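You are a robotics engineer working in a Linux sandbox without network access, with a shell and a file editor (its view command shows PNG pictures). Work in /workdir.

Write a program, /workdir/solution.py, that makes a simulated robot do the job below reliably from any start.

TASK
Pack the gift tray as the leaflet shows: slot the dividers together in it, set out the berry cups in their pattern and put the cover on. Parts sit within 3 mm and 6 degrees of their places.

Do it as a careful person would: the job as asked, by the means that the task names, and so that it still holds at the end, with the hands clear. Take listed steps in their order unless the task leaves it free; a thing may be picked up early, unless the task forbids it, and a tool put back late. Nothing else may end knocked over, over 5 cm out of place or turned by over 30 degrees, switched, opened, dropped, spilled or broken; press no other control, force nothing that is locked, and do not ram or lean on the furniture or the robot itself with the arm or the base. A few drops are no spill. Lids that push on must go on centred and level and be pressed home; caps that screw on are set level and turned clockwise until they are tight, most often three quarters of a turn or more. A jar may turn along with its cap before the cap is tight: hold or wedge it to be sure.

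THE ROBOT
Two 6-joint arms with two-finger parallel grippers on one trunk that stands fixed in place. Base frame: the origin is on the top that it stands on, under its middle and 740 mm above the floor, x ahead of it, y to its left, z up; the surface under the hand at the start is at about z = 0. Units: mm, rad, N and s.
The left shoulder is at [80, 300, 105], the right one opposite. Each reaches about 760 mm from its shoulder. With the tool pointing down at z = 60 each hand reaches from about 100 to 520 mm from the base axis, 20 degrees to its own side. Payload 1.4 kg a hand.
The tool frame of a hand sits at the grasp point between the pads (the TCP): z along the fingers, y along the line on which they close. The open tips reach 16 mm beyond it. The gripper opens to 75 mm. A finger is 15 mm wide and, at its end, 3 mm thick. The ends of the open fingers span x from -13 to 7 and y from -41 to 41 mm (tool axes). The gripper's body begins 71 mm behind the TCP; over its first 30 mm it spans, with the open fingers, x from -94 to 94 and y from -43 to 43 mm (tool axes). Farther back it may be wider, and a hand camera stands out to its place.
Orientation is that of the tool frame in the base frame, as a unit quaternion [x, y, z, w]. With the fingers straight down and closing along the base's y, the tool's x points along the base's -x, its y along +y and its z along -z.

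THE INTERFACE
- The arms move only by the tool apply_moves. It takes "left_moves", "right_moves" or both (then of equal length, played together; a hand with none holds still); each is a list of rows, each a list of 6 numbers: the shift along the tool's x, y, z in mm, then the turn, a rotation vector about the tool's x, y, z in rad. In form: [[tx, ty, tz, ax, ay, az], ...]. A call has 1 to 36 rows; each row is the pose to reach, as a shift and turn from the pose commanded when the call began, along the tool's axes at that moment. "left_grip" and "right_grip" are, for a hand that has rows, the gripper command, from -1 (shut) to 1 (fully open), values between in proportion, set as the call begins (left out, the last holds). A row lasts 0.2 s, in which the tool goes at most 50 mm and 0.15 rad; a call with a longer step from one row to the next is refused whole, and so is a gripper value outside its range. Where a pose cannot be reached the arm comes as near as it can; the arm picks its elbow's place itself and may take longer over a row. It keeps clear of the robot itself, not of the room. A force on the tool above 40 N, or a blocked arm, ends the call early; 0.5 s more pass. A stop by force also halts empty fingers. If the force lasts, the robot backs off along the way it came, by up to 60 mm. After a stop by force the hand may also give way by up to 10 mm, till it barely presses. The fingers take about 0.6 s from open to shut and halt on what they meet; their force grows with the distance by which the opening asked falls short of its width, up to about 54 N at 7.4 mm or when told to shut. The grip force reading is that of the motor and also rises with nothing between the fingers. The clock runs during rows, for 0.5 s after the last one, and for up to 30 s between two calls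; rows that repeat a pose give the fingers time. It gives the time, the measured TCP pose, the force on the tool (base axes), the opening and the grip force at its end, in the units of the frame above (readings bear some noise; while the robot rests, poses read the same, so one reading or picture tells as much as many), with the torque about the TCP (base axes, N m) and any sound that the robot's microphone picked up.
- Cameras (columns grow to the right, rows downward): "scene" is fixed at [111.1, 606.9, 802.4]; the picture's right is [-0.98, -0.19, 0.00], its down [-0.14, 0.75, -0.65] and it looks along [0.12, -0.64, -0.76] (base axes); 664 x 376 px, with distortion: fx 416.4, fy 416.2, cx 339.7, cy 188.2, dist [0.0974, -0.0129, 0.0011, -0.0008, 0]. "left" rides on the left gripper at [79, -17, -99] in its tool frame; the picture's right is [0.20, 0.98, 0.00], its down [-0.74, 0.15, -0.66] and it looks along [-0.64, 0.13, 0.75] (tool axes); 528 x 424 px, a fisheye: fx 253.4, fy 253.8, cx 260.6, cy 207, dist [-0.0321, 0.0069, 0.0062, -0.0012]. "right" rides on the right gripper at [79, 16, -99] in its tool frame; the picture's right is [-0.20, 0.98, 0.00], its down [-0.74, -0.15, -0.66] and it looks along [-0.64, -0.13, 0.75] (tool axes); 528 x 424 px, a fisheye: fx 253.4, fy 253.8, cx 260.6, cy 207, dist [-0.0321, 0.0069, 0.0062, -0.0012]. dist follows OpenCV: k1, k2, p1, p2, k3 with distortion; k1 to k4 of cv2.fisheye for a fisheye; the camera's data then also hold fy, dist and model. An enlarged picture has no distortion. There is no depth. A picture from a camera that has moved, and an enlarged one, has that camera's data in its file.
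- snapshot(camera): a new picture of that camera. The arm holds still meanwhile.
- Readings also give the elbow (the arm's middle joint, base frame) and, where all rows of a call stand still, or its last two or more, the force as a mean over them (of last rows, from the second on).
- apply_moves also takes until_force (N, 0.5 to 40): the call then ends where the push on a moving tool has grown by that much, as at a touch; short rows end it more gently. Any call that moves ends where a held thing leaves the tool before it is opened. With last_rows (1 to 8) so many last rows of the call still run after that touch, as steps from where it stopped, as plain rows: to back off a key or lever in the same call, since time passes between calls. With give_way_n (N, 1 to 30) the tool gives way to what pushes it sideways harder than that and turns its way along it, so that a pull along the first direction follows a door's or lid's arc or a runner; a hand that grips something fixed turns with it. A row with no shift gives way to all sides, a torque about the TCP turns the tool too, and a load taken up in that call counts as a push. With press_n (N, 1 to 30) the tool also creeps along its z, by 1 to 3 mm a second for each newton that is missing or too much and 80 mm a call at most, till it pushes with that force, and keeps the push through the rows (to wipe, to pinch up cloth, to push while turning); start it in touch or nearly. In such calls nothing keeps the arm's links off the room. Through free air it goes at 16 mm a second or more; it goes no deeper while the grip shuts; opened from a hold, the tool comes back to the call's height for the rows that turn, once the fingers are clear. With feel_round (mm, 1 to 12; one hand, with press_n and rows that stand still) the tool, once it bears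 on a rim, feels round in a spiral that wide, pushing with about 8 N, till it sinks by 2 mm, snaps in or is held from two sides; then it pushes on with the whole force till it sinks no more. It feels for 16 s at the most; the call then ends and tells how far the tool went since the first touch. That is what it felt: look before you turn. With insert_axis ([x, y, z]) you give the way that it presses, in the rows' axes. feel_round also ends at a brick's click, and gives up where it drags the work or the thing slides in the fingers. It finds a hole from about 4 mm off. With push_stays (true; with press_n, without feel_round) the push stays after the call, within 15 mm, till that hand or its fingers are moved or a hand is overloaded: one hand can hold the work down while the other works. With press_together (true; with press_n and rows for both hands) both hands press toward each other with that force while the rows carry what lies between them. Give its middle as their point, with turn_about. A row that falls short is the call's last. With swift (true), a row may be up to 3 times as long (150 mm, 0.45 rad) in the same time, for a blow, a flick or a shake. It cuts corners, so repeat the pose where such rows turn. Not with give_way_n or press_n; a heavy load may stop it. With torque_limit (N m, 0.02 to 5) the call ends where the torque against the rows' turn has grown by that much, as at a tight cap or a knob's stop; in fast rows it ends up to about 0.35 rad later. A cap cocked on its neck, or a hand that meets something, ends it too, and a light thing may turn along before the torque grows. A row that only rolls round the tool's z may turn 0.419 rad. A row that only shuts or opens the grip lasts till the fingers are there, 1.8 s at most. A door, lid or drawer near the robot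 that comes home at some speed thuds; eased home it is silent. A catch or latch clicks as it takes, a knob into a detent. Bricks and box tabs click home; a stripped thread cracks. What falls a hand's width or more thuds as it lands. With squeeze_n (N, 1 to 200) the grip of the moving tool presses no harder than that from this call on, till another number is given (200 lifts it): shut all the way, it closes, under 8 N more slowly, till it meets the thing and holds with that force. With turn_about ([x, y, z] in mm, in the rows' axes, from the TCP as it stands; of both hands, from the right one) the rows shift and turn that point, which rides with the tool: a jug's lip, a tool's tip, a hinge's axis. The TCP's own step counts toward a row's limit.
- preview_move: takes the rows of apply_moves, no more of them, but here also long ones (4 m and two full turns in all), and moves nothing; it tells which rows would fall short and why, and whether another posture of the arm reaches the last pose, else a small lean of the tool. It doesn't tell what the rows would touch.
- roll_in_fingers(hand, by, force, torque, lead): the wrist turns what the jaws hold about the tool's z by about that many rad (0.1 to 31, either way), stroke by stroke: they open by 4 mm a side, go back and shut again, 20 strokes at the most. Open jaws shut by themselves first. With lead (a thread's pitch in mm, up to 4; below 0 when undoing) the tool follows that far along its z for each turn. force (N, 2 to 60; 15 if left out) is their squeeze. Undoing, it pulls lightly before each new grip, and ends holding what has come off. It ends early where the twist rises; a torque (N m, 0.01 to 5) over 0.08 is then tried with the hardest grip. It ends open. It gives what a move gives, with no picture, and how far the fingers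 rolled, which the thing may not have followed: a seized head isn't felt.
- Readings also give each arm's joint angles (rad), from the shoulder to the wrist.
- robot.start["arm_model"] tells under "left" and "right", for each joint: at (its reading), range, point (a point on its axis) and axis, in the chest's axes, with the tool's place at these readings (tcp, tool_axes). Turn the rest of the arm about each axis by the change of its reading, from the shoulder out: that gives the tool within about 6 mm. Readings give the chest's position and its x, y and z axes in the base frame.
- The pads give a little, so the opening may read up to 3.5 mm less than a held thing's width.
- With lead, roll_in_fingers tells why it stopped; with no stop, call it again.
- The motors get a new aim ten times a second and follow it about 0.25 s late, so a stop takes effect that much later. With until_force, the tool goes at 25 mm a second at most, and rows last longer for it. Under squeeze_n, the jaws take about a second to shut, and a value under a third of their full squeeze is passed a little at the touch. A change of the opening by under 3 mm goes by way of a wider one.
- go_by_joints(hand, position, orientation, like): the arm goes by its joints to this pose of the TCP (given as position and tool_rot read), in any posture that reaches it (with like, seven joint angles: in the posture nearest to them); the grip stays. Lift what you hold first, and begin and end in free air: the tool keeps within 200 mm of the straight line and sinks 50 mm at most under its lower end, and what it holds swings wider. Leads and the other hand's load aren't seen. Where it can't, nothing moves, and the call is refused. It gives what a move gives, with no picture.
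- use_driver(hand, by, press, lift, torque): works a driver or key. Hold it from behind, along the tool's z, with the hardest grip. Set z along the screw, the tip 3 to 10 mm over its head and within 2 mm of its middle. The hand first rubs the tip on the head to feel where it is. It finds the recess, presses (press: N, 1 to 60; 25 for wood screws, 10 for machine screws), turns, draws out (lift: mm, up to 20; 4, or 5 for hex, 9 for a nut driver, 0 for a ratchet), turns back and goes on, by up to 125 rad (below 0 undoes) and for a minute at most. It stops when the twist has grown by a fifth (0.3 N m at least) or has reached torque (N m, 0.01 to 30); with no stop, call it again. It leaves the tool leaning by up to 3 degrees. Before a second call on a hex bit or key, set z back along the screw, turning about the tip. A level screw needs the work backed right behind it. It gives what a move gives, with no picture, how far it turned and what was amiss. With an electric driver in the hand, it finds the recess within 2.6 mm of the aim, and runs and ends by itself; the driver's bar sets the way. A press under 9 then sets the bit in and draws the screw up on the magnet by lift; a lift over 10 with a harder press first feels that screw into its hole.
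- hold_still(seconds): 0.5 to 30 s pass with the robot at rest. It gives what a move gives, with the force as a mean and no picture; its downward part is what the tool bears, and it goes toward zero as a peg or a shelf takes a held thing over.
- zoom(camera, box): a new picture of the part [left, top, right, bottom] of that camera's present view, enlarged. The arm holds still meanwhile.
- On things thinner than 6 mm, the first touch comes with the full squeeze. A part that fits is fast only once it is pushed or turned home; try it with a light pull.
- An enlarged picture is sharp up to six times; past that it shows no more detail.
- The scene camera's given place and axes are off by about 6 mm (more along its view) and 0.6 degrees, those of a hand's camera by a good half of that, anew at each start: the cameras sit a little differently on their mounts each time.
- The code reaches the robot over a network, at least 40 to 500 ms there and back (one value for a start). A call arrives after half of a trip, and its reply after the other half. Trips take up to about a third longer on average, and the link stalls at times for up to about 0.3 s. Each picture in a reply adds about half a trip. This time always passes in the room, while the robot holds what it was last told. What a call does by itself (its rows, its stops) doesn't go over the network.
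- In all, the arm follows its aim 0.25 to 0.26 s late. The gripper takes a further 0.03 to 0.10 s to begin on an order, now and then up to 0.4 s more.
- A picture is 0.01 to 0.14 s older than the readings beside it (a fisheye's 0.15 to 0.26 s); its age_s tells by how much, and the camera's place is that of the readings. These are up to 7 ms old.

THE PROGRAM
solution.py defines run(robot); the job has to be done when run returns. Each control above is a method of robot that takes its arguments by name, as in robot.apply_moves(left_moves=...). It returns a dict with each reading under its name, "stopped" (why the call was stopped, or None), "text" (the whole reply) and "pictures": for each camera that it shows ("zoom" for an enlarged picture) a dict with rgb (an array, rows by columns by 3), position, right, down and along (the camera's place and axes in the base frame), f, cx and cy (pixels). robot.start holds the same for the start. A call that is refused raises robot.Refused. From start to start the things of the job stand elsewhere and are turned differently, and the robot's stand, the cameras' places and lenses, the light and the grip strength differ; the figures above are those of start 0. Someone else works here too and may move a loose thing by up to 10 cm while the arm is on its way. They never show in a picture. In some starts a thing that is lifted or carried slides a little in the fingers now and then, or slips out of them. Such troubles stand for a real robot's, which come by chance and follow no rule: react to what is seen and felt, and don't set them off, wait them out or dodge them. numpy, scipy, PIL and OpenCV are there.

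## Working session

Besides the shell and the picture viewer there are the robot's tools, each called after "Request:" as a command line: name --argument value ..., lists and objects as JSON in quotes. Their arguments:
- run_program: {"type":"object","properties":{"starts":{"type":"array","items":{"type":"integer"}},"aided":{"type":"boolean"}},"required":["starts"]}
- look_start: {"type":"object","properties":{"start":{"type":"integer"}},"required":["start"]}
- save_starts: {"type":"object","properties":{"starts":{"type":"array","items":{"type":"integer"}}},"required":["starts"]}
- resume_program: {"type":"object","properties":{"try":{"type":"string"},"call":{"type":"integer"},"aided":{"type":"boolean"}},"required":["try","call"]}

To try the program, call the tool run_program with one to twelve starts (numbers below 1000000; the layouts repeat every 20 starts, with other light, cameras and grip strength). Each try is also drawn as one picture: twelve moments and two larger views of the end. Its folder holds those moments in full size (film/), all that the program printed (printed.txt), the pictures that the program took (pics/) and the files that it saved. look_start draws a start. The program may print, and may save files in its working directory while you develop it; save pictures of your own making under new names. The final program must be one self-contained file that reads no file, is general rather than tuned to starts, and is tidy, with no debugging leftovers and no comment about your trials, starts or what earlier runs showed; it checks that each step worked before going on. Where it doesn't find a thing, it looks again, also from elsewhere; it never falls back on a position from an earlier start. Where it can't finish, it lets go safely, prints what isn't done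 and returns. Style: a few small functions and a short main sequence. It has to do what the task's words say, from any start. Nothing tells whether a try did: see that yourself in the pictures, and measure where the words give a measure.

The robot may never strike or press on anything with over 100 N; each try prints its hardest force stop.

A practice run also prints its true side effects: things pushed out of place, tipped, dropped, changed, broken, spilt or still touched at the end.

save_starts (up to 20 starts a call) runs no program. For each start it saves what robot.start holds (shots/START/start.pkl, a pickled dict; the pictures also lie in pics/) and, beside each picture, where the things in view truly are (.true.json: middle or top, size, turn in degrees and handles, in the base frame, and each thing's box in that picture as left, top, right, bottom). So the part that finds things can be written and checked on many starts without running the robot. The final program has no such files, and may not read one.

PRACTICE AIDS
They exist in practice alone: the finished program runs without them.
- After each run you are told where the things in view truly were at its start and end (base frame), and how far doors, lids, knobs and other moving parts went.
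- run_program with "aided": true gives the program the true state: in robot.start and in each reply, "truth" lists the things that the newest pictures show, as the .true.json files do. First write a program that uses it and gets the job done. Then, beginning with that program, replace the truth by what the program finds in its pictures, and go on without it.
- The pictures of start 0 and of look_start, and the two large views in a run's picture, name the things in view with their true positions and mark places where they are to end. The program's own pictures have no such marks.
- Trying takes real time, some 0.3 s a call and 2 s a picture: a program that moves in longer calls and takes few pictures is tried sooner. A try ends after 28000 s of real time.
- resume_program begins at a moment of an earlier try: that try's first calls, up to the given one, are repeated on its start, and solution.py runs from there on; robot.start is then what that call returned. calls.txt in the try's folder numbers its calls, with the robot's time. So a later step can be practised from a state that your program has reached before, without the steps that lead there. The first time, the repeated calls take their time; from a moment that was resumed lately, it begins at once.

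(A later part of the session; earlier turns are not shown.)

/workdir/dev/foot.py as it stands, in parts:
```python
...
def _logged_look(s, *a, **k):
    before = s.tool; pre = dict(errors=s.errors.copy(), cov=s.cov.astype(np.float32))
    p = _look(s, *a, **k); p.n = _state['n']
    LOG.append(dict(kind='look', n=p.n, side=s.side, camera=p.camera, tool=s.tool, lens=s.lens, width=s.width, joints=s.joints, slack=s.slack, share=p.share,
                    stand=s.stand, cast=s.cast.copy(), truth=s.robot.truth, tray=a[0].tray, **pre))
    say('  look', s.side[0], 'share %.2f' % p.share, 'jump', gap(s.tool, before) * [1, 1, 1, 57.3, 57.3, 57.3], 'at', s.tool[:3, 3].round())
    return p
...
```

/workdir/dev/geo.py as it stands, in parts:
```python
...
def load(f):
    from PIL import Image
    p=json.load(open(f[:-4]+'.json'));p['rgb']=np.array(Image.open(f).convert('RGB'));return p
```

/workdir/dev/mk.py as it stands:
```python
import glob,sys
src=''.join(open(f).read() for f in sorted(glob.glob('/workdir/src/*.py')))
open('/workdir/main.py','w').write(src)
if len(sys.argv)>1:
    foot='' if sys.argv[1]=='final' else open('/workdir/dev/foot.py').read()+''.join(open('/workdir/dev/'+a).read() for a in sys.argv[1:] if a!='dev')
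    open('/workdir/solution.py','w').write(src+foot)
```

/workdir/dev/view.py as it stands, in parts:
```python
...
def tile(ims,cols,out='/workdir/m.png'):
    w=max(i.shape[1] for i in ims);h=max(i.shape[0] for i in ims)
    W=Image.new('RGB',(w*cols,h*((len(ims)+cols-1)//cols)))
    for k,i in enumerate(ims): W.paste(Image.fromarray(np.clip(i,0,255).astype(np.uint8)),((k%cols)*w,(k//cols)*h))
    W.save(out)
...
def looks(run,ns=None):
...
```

Request:
run_program --starts '[1]' --aided true

```text
start 1: the program ran to its end; ended at 97 s after 42 calls; force stops 0; side effects: gt gold strip is still touched; picture: runs/014_start1/film.png
truly, at the start (base frame, mm): divider strip middle [215.0, 435.0, 26.0], turned -90.0 degrees; divider strip middle [260.0, 435.0, 26.0], turned -90.0 degrees; divider strip middle [430.0, 180.0, 26.0], turned -90.0 degrees; divider strip middle [475.0, 180.0, 26.0], turned -90.0 degrees; berry cup middle [138.0, 105.0, 25.0], turned 8.0 degrees; berry cup middle [327.0, -154.0, 37.0], turned 92.0 degrees; berry cup middle [220.0, -94.0, 37.0], turned 14.0 degrees; berry cup middle [458.0, -182.0, 37.0], turned 21.0 degrees; berry cup middle [135.0, 41.0, 25.0], turned -34.0 degrees; berry cup middle [387.0, -228.0, 25.0], turned -170.0 degrees; berry cup middle [462.0, -113.0, 37.0], turned -136.0 degrees; berry cup middle [149.0, -154.0, 25.0], turned -96.0 degrees; berry cup middle [349.0, -64.0, 37.0], turned -64.0 degrees; gift cover middle [400.0, 435.0, 56.0], turned -90.0 degrees; gift tray parts board middle [340.0, 180.0, 12.0], turned -90.0 degrees; gift tray middle [290.0, 180.0, 29.0], turned -90.0 degrees
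truly, at the end (base frame, mm): divider strip middle [318.0, 180.0, 61.0], turned 90.0 degrees; divider strip middle [260.0, 435.0, 26.0], turned -90.0 degrees; divider strip middle [430.0, 180.0, 26.0], turned -90.0 degrees; divider strip middle [475.0, 180.0, 26.0], turned -90.0 degrees; berry cup middle [138.0, 105.0, 25.0], turned 8.0 degrees; berry cup middle [327.0, -154.0, 37.0], turned 92.0 degrees; berry cup middle [220.0, -94.0, 37.0], turned 14.0 degrees; berry cup middle [458.0, -182.0, 37.0], turned 21.0 degrees; berry cup middle [135.0, 41.0, 25.0], turned -34.0 degrees; berry cup middle [387.0, -228.0, 25.0], turned -170.0 degrees; berry cup middle [462.0, -113.0, 37.0], turned -136.0 degrees; berry cup middle [149.0, -154.0, 25.0], turned -96.0 degrees; berry cup middle [349.0, -64.0, 37.0], turned -64.0 degrees; gift cover middle [400.0, 435.0, 56.0], turned -90.0 degrees; gift tray middle [290.0, 180.0, 29.0], turned -90.0 degrees; gift tray parts board middle [340.0, 180.0, 12.0], turned -90.0 degrees
ine 890, in watch
    if not (part.WIDTHS[1] < arm.width < part.WIDTHS[2] and part.measure_in_hand(picture, arm.tool)):
                                                            ~~~~~~~~~~~~~~~~~~~~^^^^^^^^^^^^^^^^^^^
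  File "solution.py", line 1068, in g
    if after: after(r, *a, **k)
              ~~~~~^^^^^^^^^^^^
  File "solution.py", line 1090, in _h
    say('  inhand', r, 'share %.2f' % _state['share'], 'w %.1f' % LOG[-2]['width'], v6(DOWN @ s.in_hand), 'place', v6(s.place), _true(s))
                                                                  ~~~~~~~^^^^^^^^^
KeyError: 'width'
```

```bash
cd /workdir/dev && sed -i "s/LOG\[-2\]\['width'\]/_state['width']/; s/p = _look(s, \*a, \*\*k); p.n = _state\['n'\]/p = _look(s, *a, **k); p.n = _state['n']; _state['width'] = s.width/" foot.py && python mk.py dev && cat > lg.sh <<'E'
#!/bin/bash
# usage: lg.sh run [grep pattern]
cut -c1-5,17-215 /workdir/runs/$1/log.txt | sed 's/  */ /g; s/\[ /[/g; s/ \]/]/g' | grep -E "${2:-.}"
E
chmod +x lg.sh
```

```text
(no output)
```

Request:
run_program --starts '[1]' --aided true

```text
start 1: the program ran to its end; ended at 157 s after 72 calls; force stops 0; side effects: none; picture: runs/015_start1/film.png
truly, at the start (base frame, mm): divider strip middle [215.0, 435.0, 26.0], turned -90.0 degrees; divider strip middle [260.0, 435.0, 26.0], turned -90.0 degrees; divider strip middle [430.0, 180.0, 26.0], turned -90.0 degrees; divider strip middle [475.0, 180.0, 26.0], turned -90.0 degrees; berry cup middle [138.0, 105.0, 25.0], turned 8.0 degrees; berry cup middle [327.0, -154.0, 37.0], turned 92.0 degrees; berry cup middle [220.0, -94.0, 37.0], turned 14.0 degrees; berry cup middle [458.0, -182.0, 37.0], turned 21.0 degrees; berry cup middle [135.0, 41.0, 25.0], turned -34.0 degrees; berry cup middle [387.0, -228.0, 25.0], turned -170.0 degrees; berry cup middle [462.0, -113.0, 37.0], turned -136.0 degrees; berry cup middle [149.0, -154.0, 25.0], turned -96.0 degrees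; berry cup middle [349.0, -64.0, 37.0], turned -64.0 degrees; gift cover middle [400.0, 435.0, 56.0], turned -90.0 degrees; gift tray parts board middle [340.0, 180.0, 12.0], turned -90.0 degrees; gift tray middle [290.0, 180.0, 29.0], turned -90.0 degrees
truly, at the end (base frame, mm): divider strip middle [319.0, 180.0, 31.0], turned 90.0 degrees; divider strip middle [260.0, 435.0, 26.0], turned -90.0 degrees; divider strip middle [430.0, 180.0, 26.0], turned -90.0 degrees; divider strip middle [475.0, 180.0, 26.0], turned -90.0 degrees; berry cup middle [138.0, 105.0, 25.0], turned 8.0 degrees; berry cup middle [327.0, -154.0, 37.0], turned 92.0 degrees; berry cup middle [220.0, -94.0, 37.0], turned 14.0 degrees; berry cup middle [458.0, -182.0, 37.0], turned 21.0 degrees; berry cup middle [135.0, 41.0, 25.0], turned -34.0 degrees; berry cup middle [387.0, -228.0, 25.0], turned -170.0 degrees; berry cup middle [462.0, -113.0, 37.0], turned -136.0 degrees; berry cup middle [149.0, -154.0, 25.0], turned -96.0 degrees; berry cup middle [349.0, -64.0, 37.0], turned -64.0 degrees; gift cover middle [365.0, 383.0, 56.0], turned -90.0 degrees; gift tray middle [290.0, 180.0, 29.0], turned -90.0 degrees; gift tray parts board middle [340.0, 180.0, 12.0], turned -90.0 degrees
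ne 986, in fit_in
    put(bench, pick(bench, part, goals), part, goals)
    ~~~^^^^^^^^^^^^^^^^^^^^^^^^^^^^^^^^^^^^^^^^^^^^^^
  File "solution.py", line 1064, in g
    try: r = f(*a, **k)
             ~^^^^^^^^^
  File "solution.py", line 947, in put
    align(bench, arm, part, raised(goal, height))
    ~~~~~^^^^^^^^^^^^^^^^^^^^^^^^^^^^^^^^^^^^^^^^
  File "solution.py", line 927, in align
    watch(bench, arm, part)
    ~~~~~^^^^^^^^^^^^^^^^^^
  File "solution.py", line 892, in watch
    raise Failed(f"the {part.name} is not in the hand")
<run_path>.Failed: the gold divider is not in the hand
```

```bash
cd /workdir/dev && ./lg.sh 015_start1 | sed -n '14,75p'
```

```text
[28 look r share 0.56 jump [-0.06 1.81 0.92 0.64 0.24 0.11] at [142. -377. 164.]
[28 measure cover True share 0.83 [110.2 255.2 12.47 -0.71 0.17 89.93] est-true [-0.07 0.63 0.47] tilt 0 yaw -90.0
[28 found [('cover', [110, 255], 1), ('dark c', [-155, -140], 0), ('white ', [36, -334], 0), ('white ', [95, -409], 0), ('white ', [169, -363], 0), ('white ', [-141, -334], 0), ('pink c', [-70, -274], 0
[28 PICK gold divider [-75. 255. 12. 0. 0. 90.] 2 goals
[32 look l share 0.46 jump [-0.33 -0.29 -0.22 -0.07 0.07 -0.03] at [-77. 247. 75.]
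[32 measure gold divider True share 0.68 [-75.36 255.71 12.02 0.04 0.1 90.13] est-true [-0.34 0.72 0.02] tilt 0 yaw -90.0
[37 look l share 0.46 jump [0.11 -0.42 -0.64 -0.13 0.1 -0.01] at [-75. 248. 77.]
[37 inhand True share 0.91 w 1.2 [8.78 0.03 -29.1 -0.12 -0.25 -0.02] place [-74.86 256.31 47.43 -0.14 -0.35 90.4] est-true [0.06 1.27 0.43] tilt 1 yaw -90.0
[37 PUT gold divider left tilt 0
[41 look l share 0.71 jump [-1.62 -0.59 -0.68 -0.01 0.09 -0.18] at [27. 7. 78.]
[41 measure tray True share 0.86 [-0.03 -0.01 0. -0. -0. 0.] est-true [-0.03 -0.01 -0.5] tilt 0 yaw -90.0
[41 inhand True share 0.98 w 1.2 [8.64 0.03 -29.01 -0.13 -0.23 -0.04] place [26.76 -1.26 48.75 -0.11 -0.01 -90.37] est-true [-0.22 0.76 0.75] tilt 0 yaw 90.0
[46 look l share 0.70 jump [0.05 0.83 -0.09 0.06 0.02 0.13] at [29. 9. 78.]
[46 measure tray True share 0.85 [-0.02 -0.05 0. -0. -0. -0.] est-true [-0.02 -0.05 -0.5] tilt 0 yaw -90.0
[46 inhand True share 0.98 w 1.2 [8.5 0.05 -29.19 -0.1 0.44 0.04] place [28.96 0.62 48.97 0.67 0.45 -89.82] est-true [-0.07 0.44 0.97] tilt 0 yaw 90.0
[48 look l share 0.67 jump [0.21 -0.09 -0.11 0.04 -0.06 -0.03] at [28. 9. 48.]
[48 measure tray True share 0.86 [-0.01 -0.05 0. -0. -0. 0.02] est-true [-0.01 -0.05 -0.5] tilt 0 yaw -90.0
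[48 inhand True share 0.67 w 1.2 [7.99 -0.01 -29.27 -0.19 0.53 0.09] place [28.31 1.19 18.33 0.35 0.22 -90.21] est-true [0.29 1.1 0.33] tilt 1 yaw 90.0
[51 look l share 0.70 jump [0.1 0.11 0.4 -0.06 -0.07 0.06] at [29. 9. 82.]
[51 measure tray True share 0.87 [-0.04 -0.06 0. -0. -0. -0.05] est-true [-0.04 -0.06 -0.5] tilt 0 yaw -90.0
[51 measure gold divider True share 0.76 [28.45 0.9 17.02 -0.23 0.24 -90.22] est-true [-0.48 0.89 0.02] tilt 0 yaw 90.0
[51 DONE gold divider [0.98 0.34]
[51 PICK gold divider [-30. 255. 12. 0. 0. 90.] 2 goals
[54 look l share 0.37 jump [-0.84 0.26 0.04 0.06 0.1 0.22] at [-31. 247. 78.]
[54 measure gold divider True share 0.81 [-30.52 255.3 12.03 0.34 0.39 89.96] est-true [-0.41 0.31 0.03] tilt 0 yaw -90.0
[67 look l share 0.67 jump [-0.17 -0.5 -0.29 -0.11 0.06 -0.06] at [-29. 245. 91.]
[67 inhand True share 0.50 w 0.1 [11.89 -0.56 -45.37 -0.48 -0.75 0.1] place [-27.72 256.41 45.55 -0.79 -0.75 90.21] est-true [2.04 1.41 33.54] tilt 0 yaw -90.0
[67 PUT gold divider left tilt 1
[72 look l share 0.80 jump [0.14 -0.87 -0.09 -0.12 -0.07 -0.12] at [-28. 11. 95.]
[72 measure tray True share 0.85 [-0. -0.04 0. -0. -0. -0.01] est-true [-0. -0.04 -0.5] tilt 0 yaw -90.0
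[72 inhand False share 0.00 w 0.1 [11.89 -0.56 -45.37 -0.48 -0.75 0.1] place [-28.63 -0.64 49.15 -0.06 -0.21 -90.07] est-true [-57.65 -0.59 32.15] tilt 0 yaw 90.0
[72 FAILED the gold divider is not in the hand
[72 Traceback (most recent call last):
 Fil.py", line 1102, in run
 gt('trial', _run)(_state['spy'])
 ~~~~~~~~~~~~~~~~~^^^^^^^^^^^^^^^
 Fil.py", line 1020, in run
 f, strip, slot)
 ~^^^^^^^^^^^^^^
 Fil.py", line 1064, in g
 ta, **k)
 ^^^^^^^
 Fil.py", line 986, in fit_in
 pick(bench, part, goals), part, goals)
 ~^^^^^^^^^^^^^^^^^^^^^^^^^^^^^^^^^^^^^
 Fil.py", line 1064, in g
 ta, **k)
 ^^^^^^^
 Fil.py", line 947, in put
 a arm, part, raised(goal, height))
 ~^^^^^^^^^^^^^^^^^^^^^^^^^^^^^^^^^
 Fil.py", line 927, in align
 w arm, part)
 ~^^^^^^^^^^^
 Fil.py", line 892, in watch
 r(f"the {part.name} is not in the hand")
<run_d: the gold divider is not in the hand
```

View /workdir/runs/015_start1/film.png

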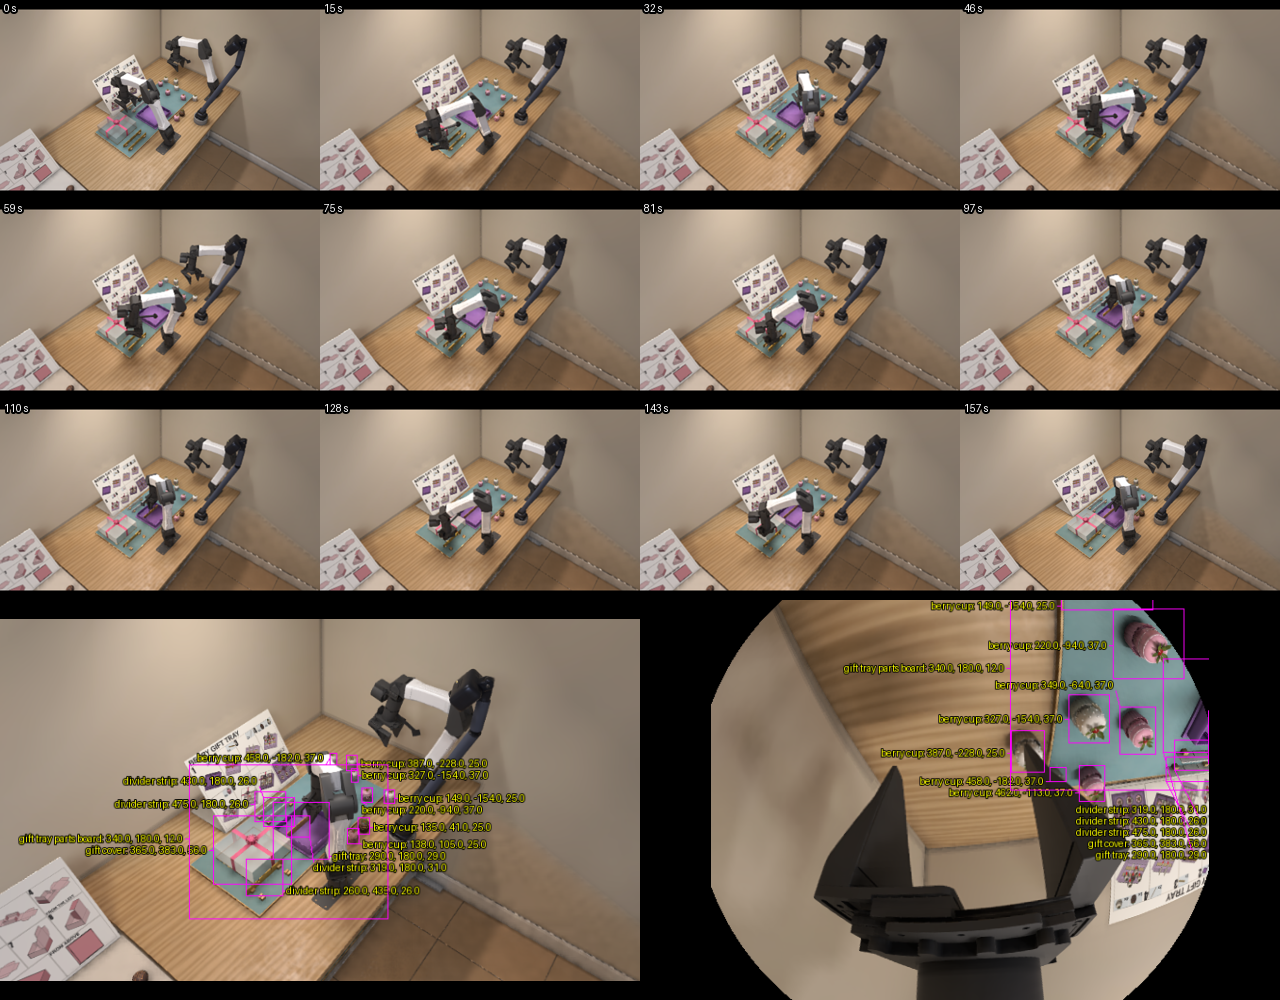

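```bash
cd /workdir/dev && cat > tr.py <<'E'
# changes in truth over a run:  python tr.py run [name filter]
import sys,pickle,numpy as np
D=pickle.load(open('/workdir/runs/'+sys.argv[1]+'/log.pkl','rb'));flt=sys.argv[2] if len(sys.argv)>2 else ''
seen={}
for e in D['log']:
    if e['kind']=='call':
        for t in e['r'].get('truth') or []:
            k=(t['name'],tuple(t['centre']),t['yaw'],t['tilt'])
            if flt in t['name']: seen.setdefault(k,[]).append(e['n'])
for k,v in seen.items(): print(k,v[0],'..',v[-1])
E
python tr.py 015_start1 cover; python - <<'E'
import pickle,numpy as np
D=pickle.load(open('/workdir/runs/015_start1/log.pkl','rb'))
for e in D['log']:
    if e['kind']=='call' and 50<e['n']<70: r=e['r'];print(e['n'],e['name'],r.get('time_s'),r.get('left_position'),r.get('left_force'),r.get('left_width'))
E
python - <<'E'
from view import *
tile([np.clip(p.rgb*1.2,0,255) for p in looks('015_start1',[32,51,54,67])],2)
E
```

```text
('gift cover', (400.0, 435.0, 56.0), -90.0, 0) 1 .. 52
('gift cover', (364.0, 383.0, 56.0), -90.0, 0) 53 .. 62
('gift cover', (365.0, 383.0, 56.0), -90.0, 0) 63 .. 72
51 snapshot None None None None
52 apply_moves 112.3 [315.6, 183.1, 80.7] [0.1, -0.1, 0.4] 9.1
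53 apply_moves 120.6 [260.1, 436.2, 78.0] [1.2, 1.0, 0.9] 9.1
54 snapshot None None None None
55 apply_moves 123.1 [256.4, 435.4, 61.6] [-1.1, 0.3, 0.3] 9.0
56 apply_moves 124.7 [256.7, 435.1, 61.6] [-1.1, 0.0, 1.7] 9.0
57 apply_moves 126.3 [256.6, 435.2, 61.5] [-0.3, -0.3, 1.2] 9.0
58 apply_moves 128.0 [256.3, 435.6, 61.5] [-1.6, 0.2, 1.3] 9.0
59 apply_moves 129.7 [256.7, 435.0, 61.4] [-0.4, 0.5, 1.8] 9.0
60 apply_moves 131.5 [255.4, 433.7, 56.1] [-2.2, 1.6, 11.2] 9.1
61 apply_moves 133.3 [255.3, 434.5, 56.2] [-0.7, 0.5, 10.2] 9.2
62 apply_moves 135.1 [255.6, 434.3, 56.1] [-1.0, 0.6, 11.5] 9.1
63 apply_moves 136.9 [255.8, 434.4, 56.0] [-1.8, -0.3, 10.7] 9.2
64 apply_moves 138.7 [256.1, 434.1, 56.0] [-1.8, 0.9, 11.5] 9.1
65 apply_moves 140.0 [260.8, 434.4, 56.3] [-1.5, -2.0, 7.8] 0.1
66 apply_moves 142.2 [261.7, 434.7, 91.5] [0.1, -0.2, 0.6] 0.1
67 snapshot None None None None
68 apply_moves 151.2 [256.6, 183.9, 96.6] [-0.9, 1.4, -0.8] 0.1
69 apply_moves 152.8 [256.3, 184.4, 91.6] [0.9, 0.2, -0.5] 0.1
```

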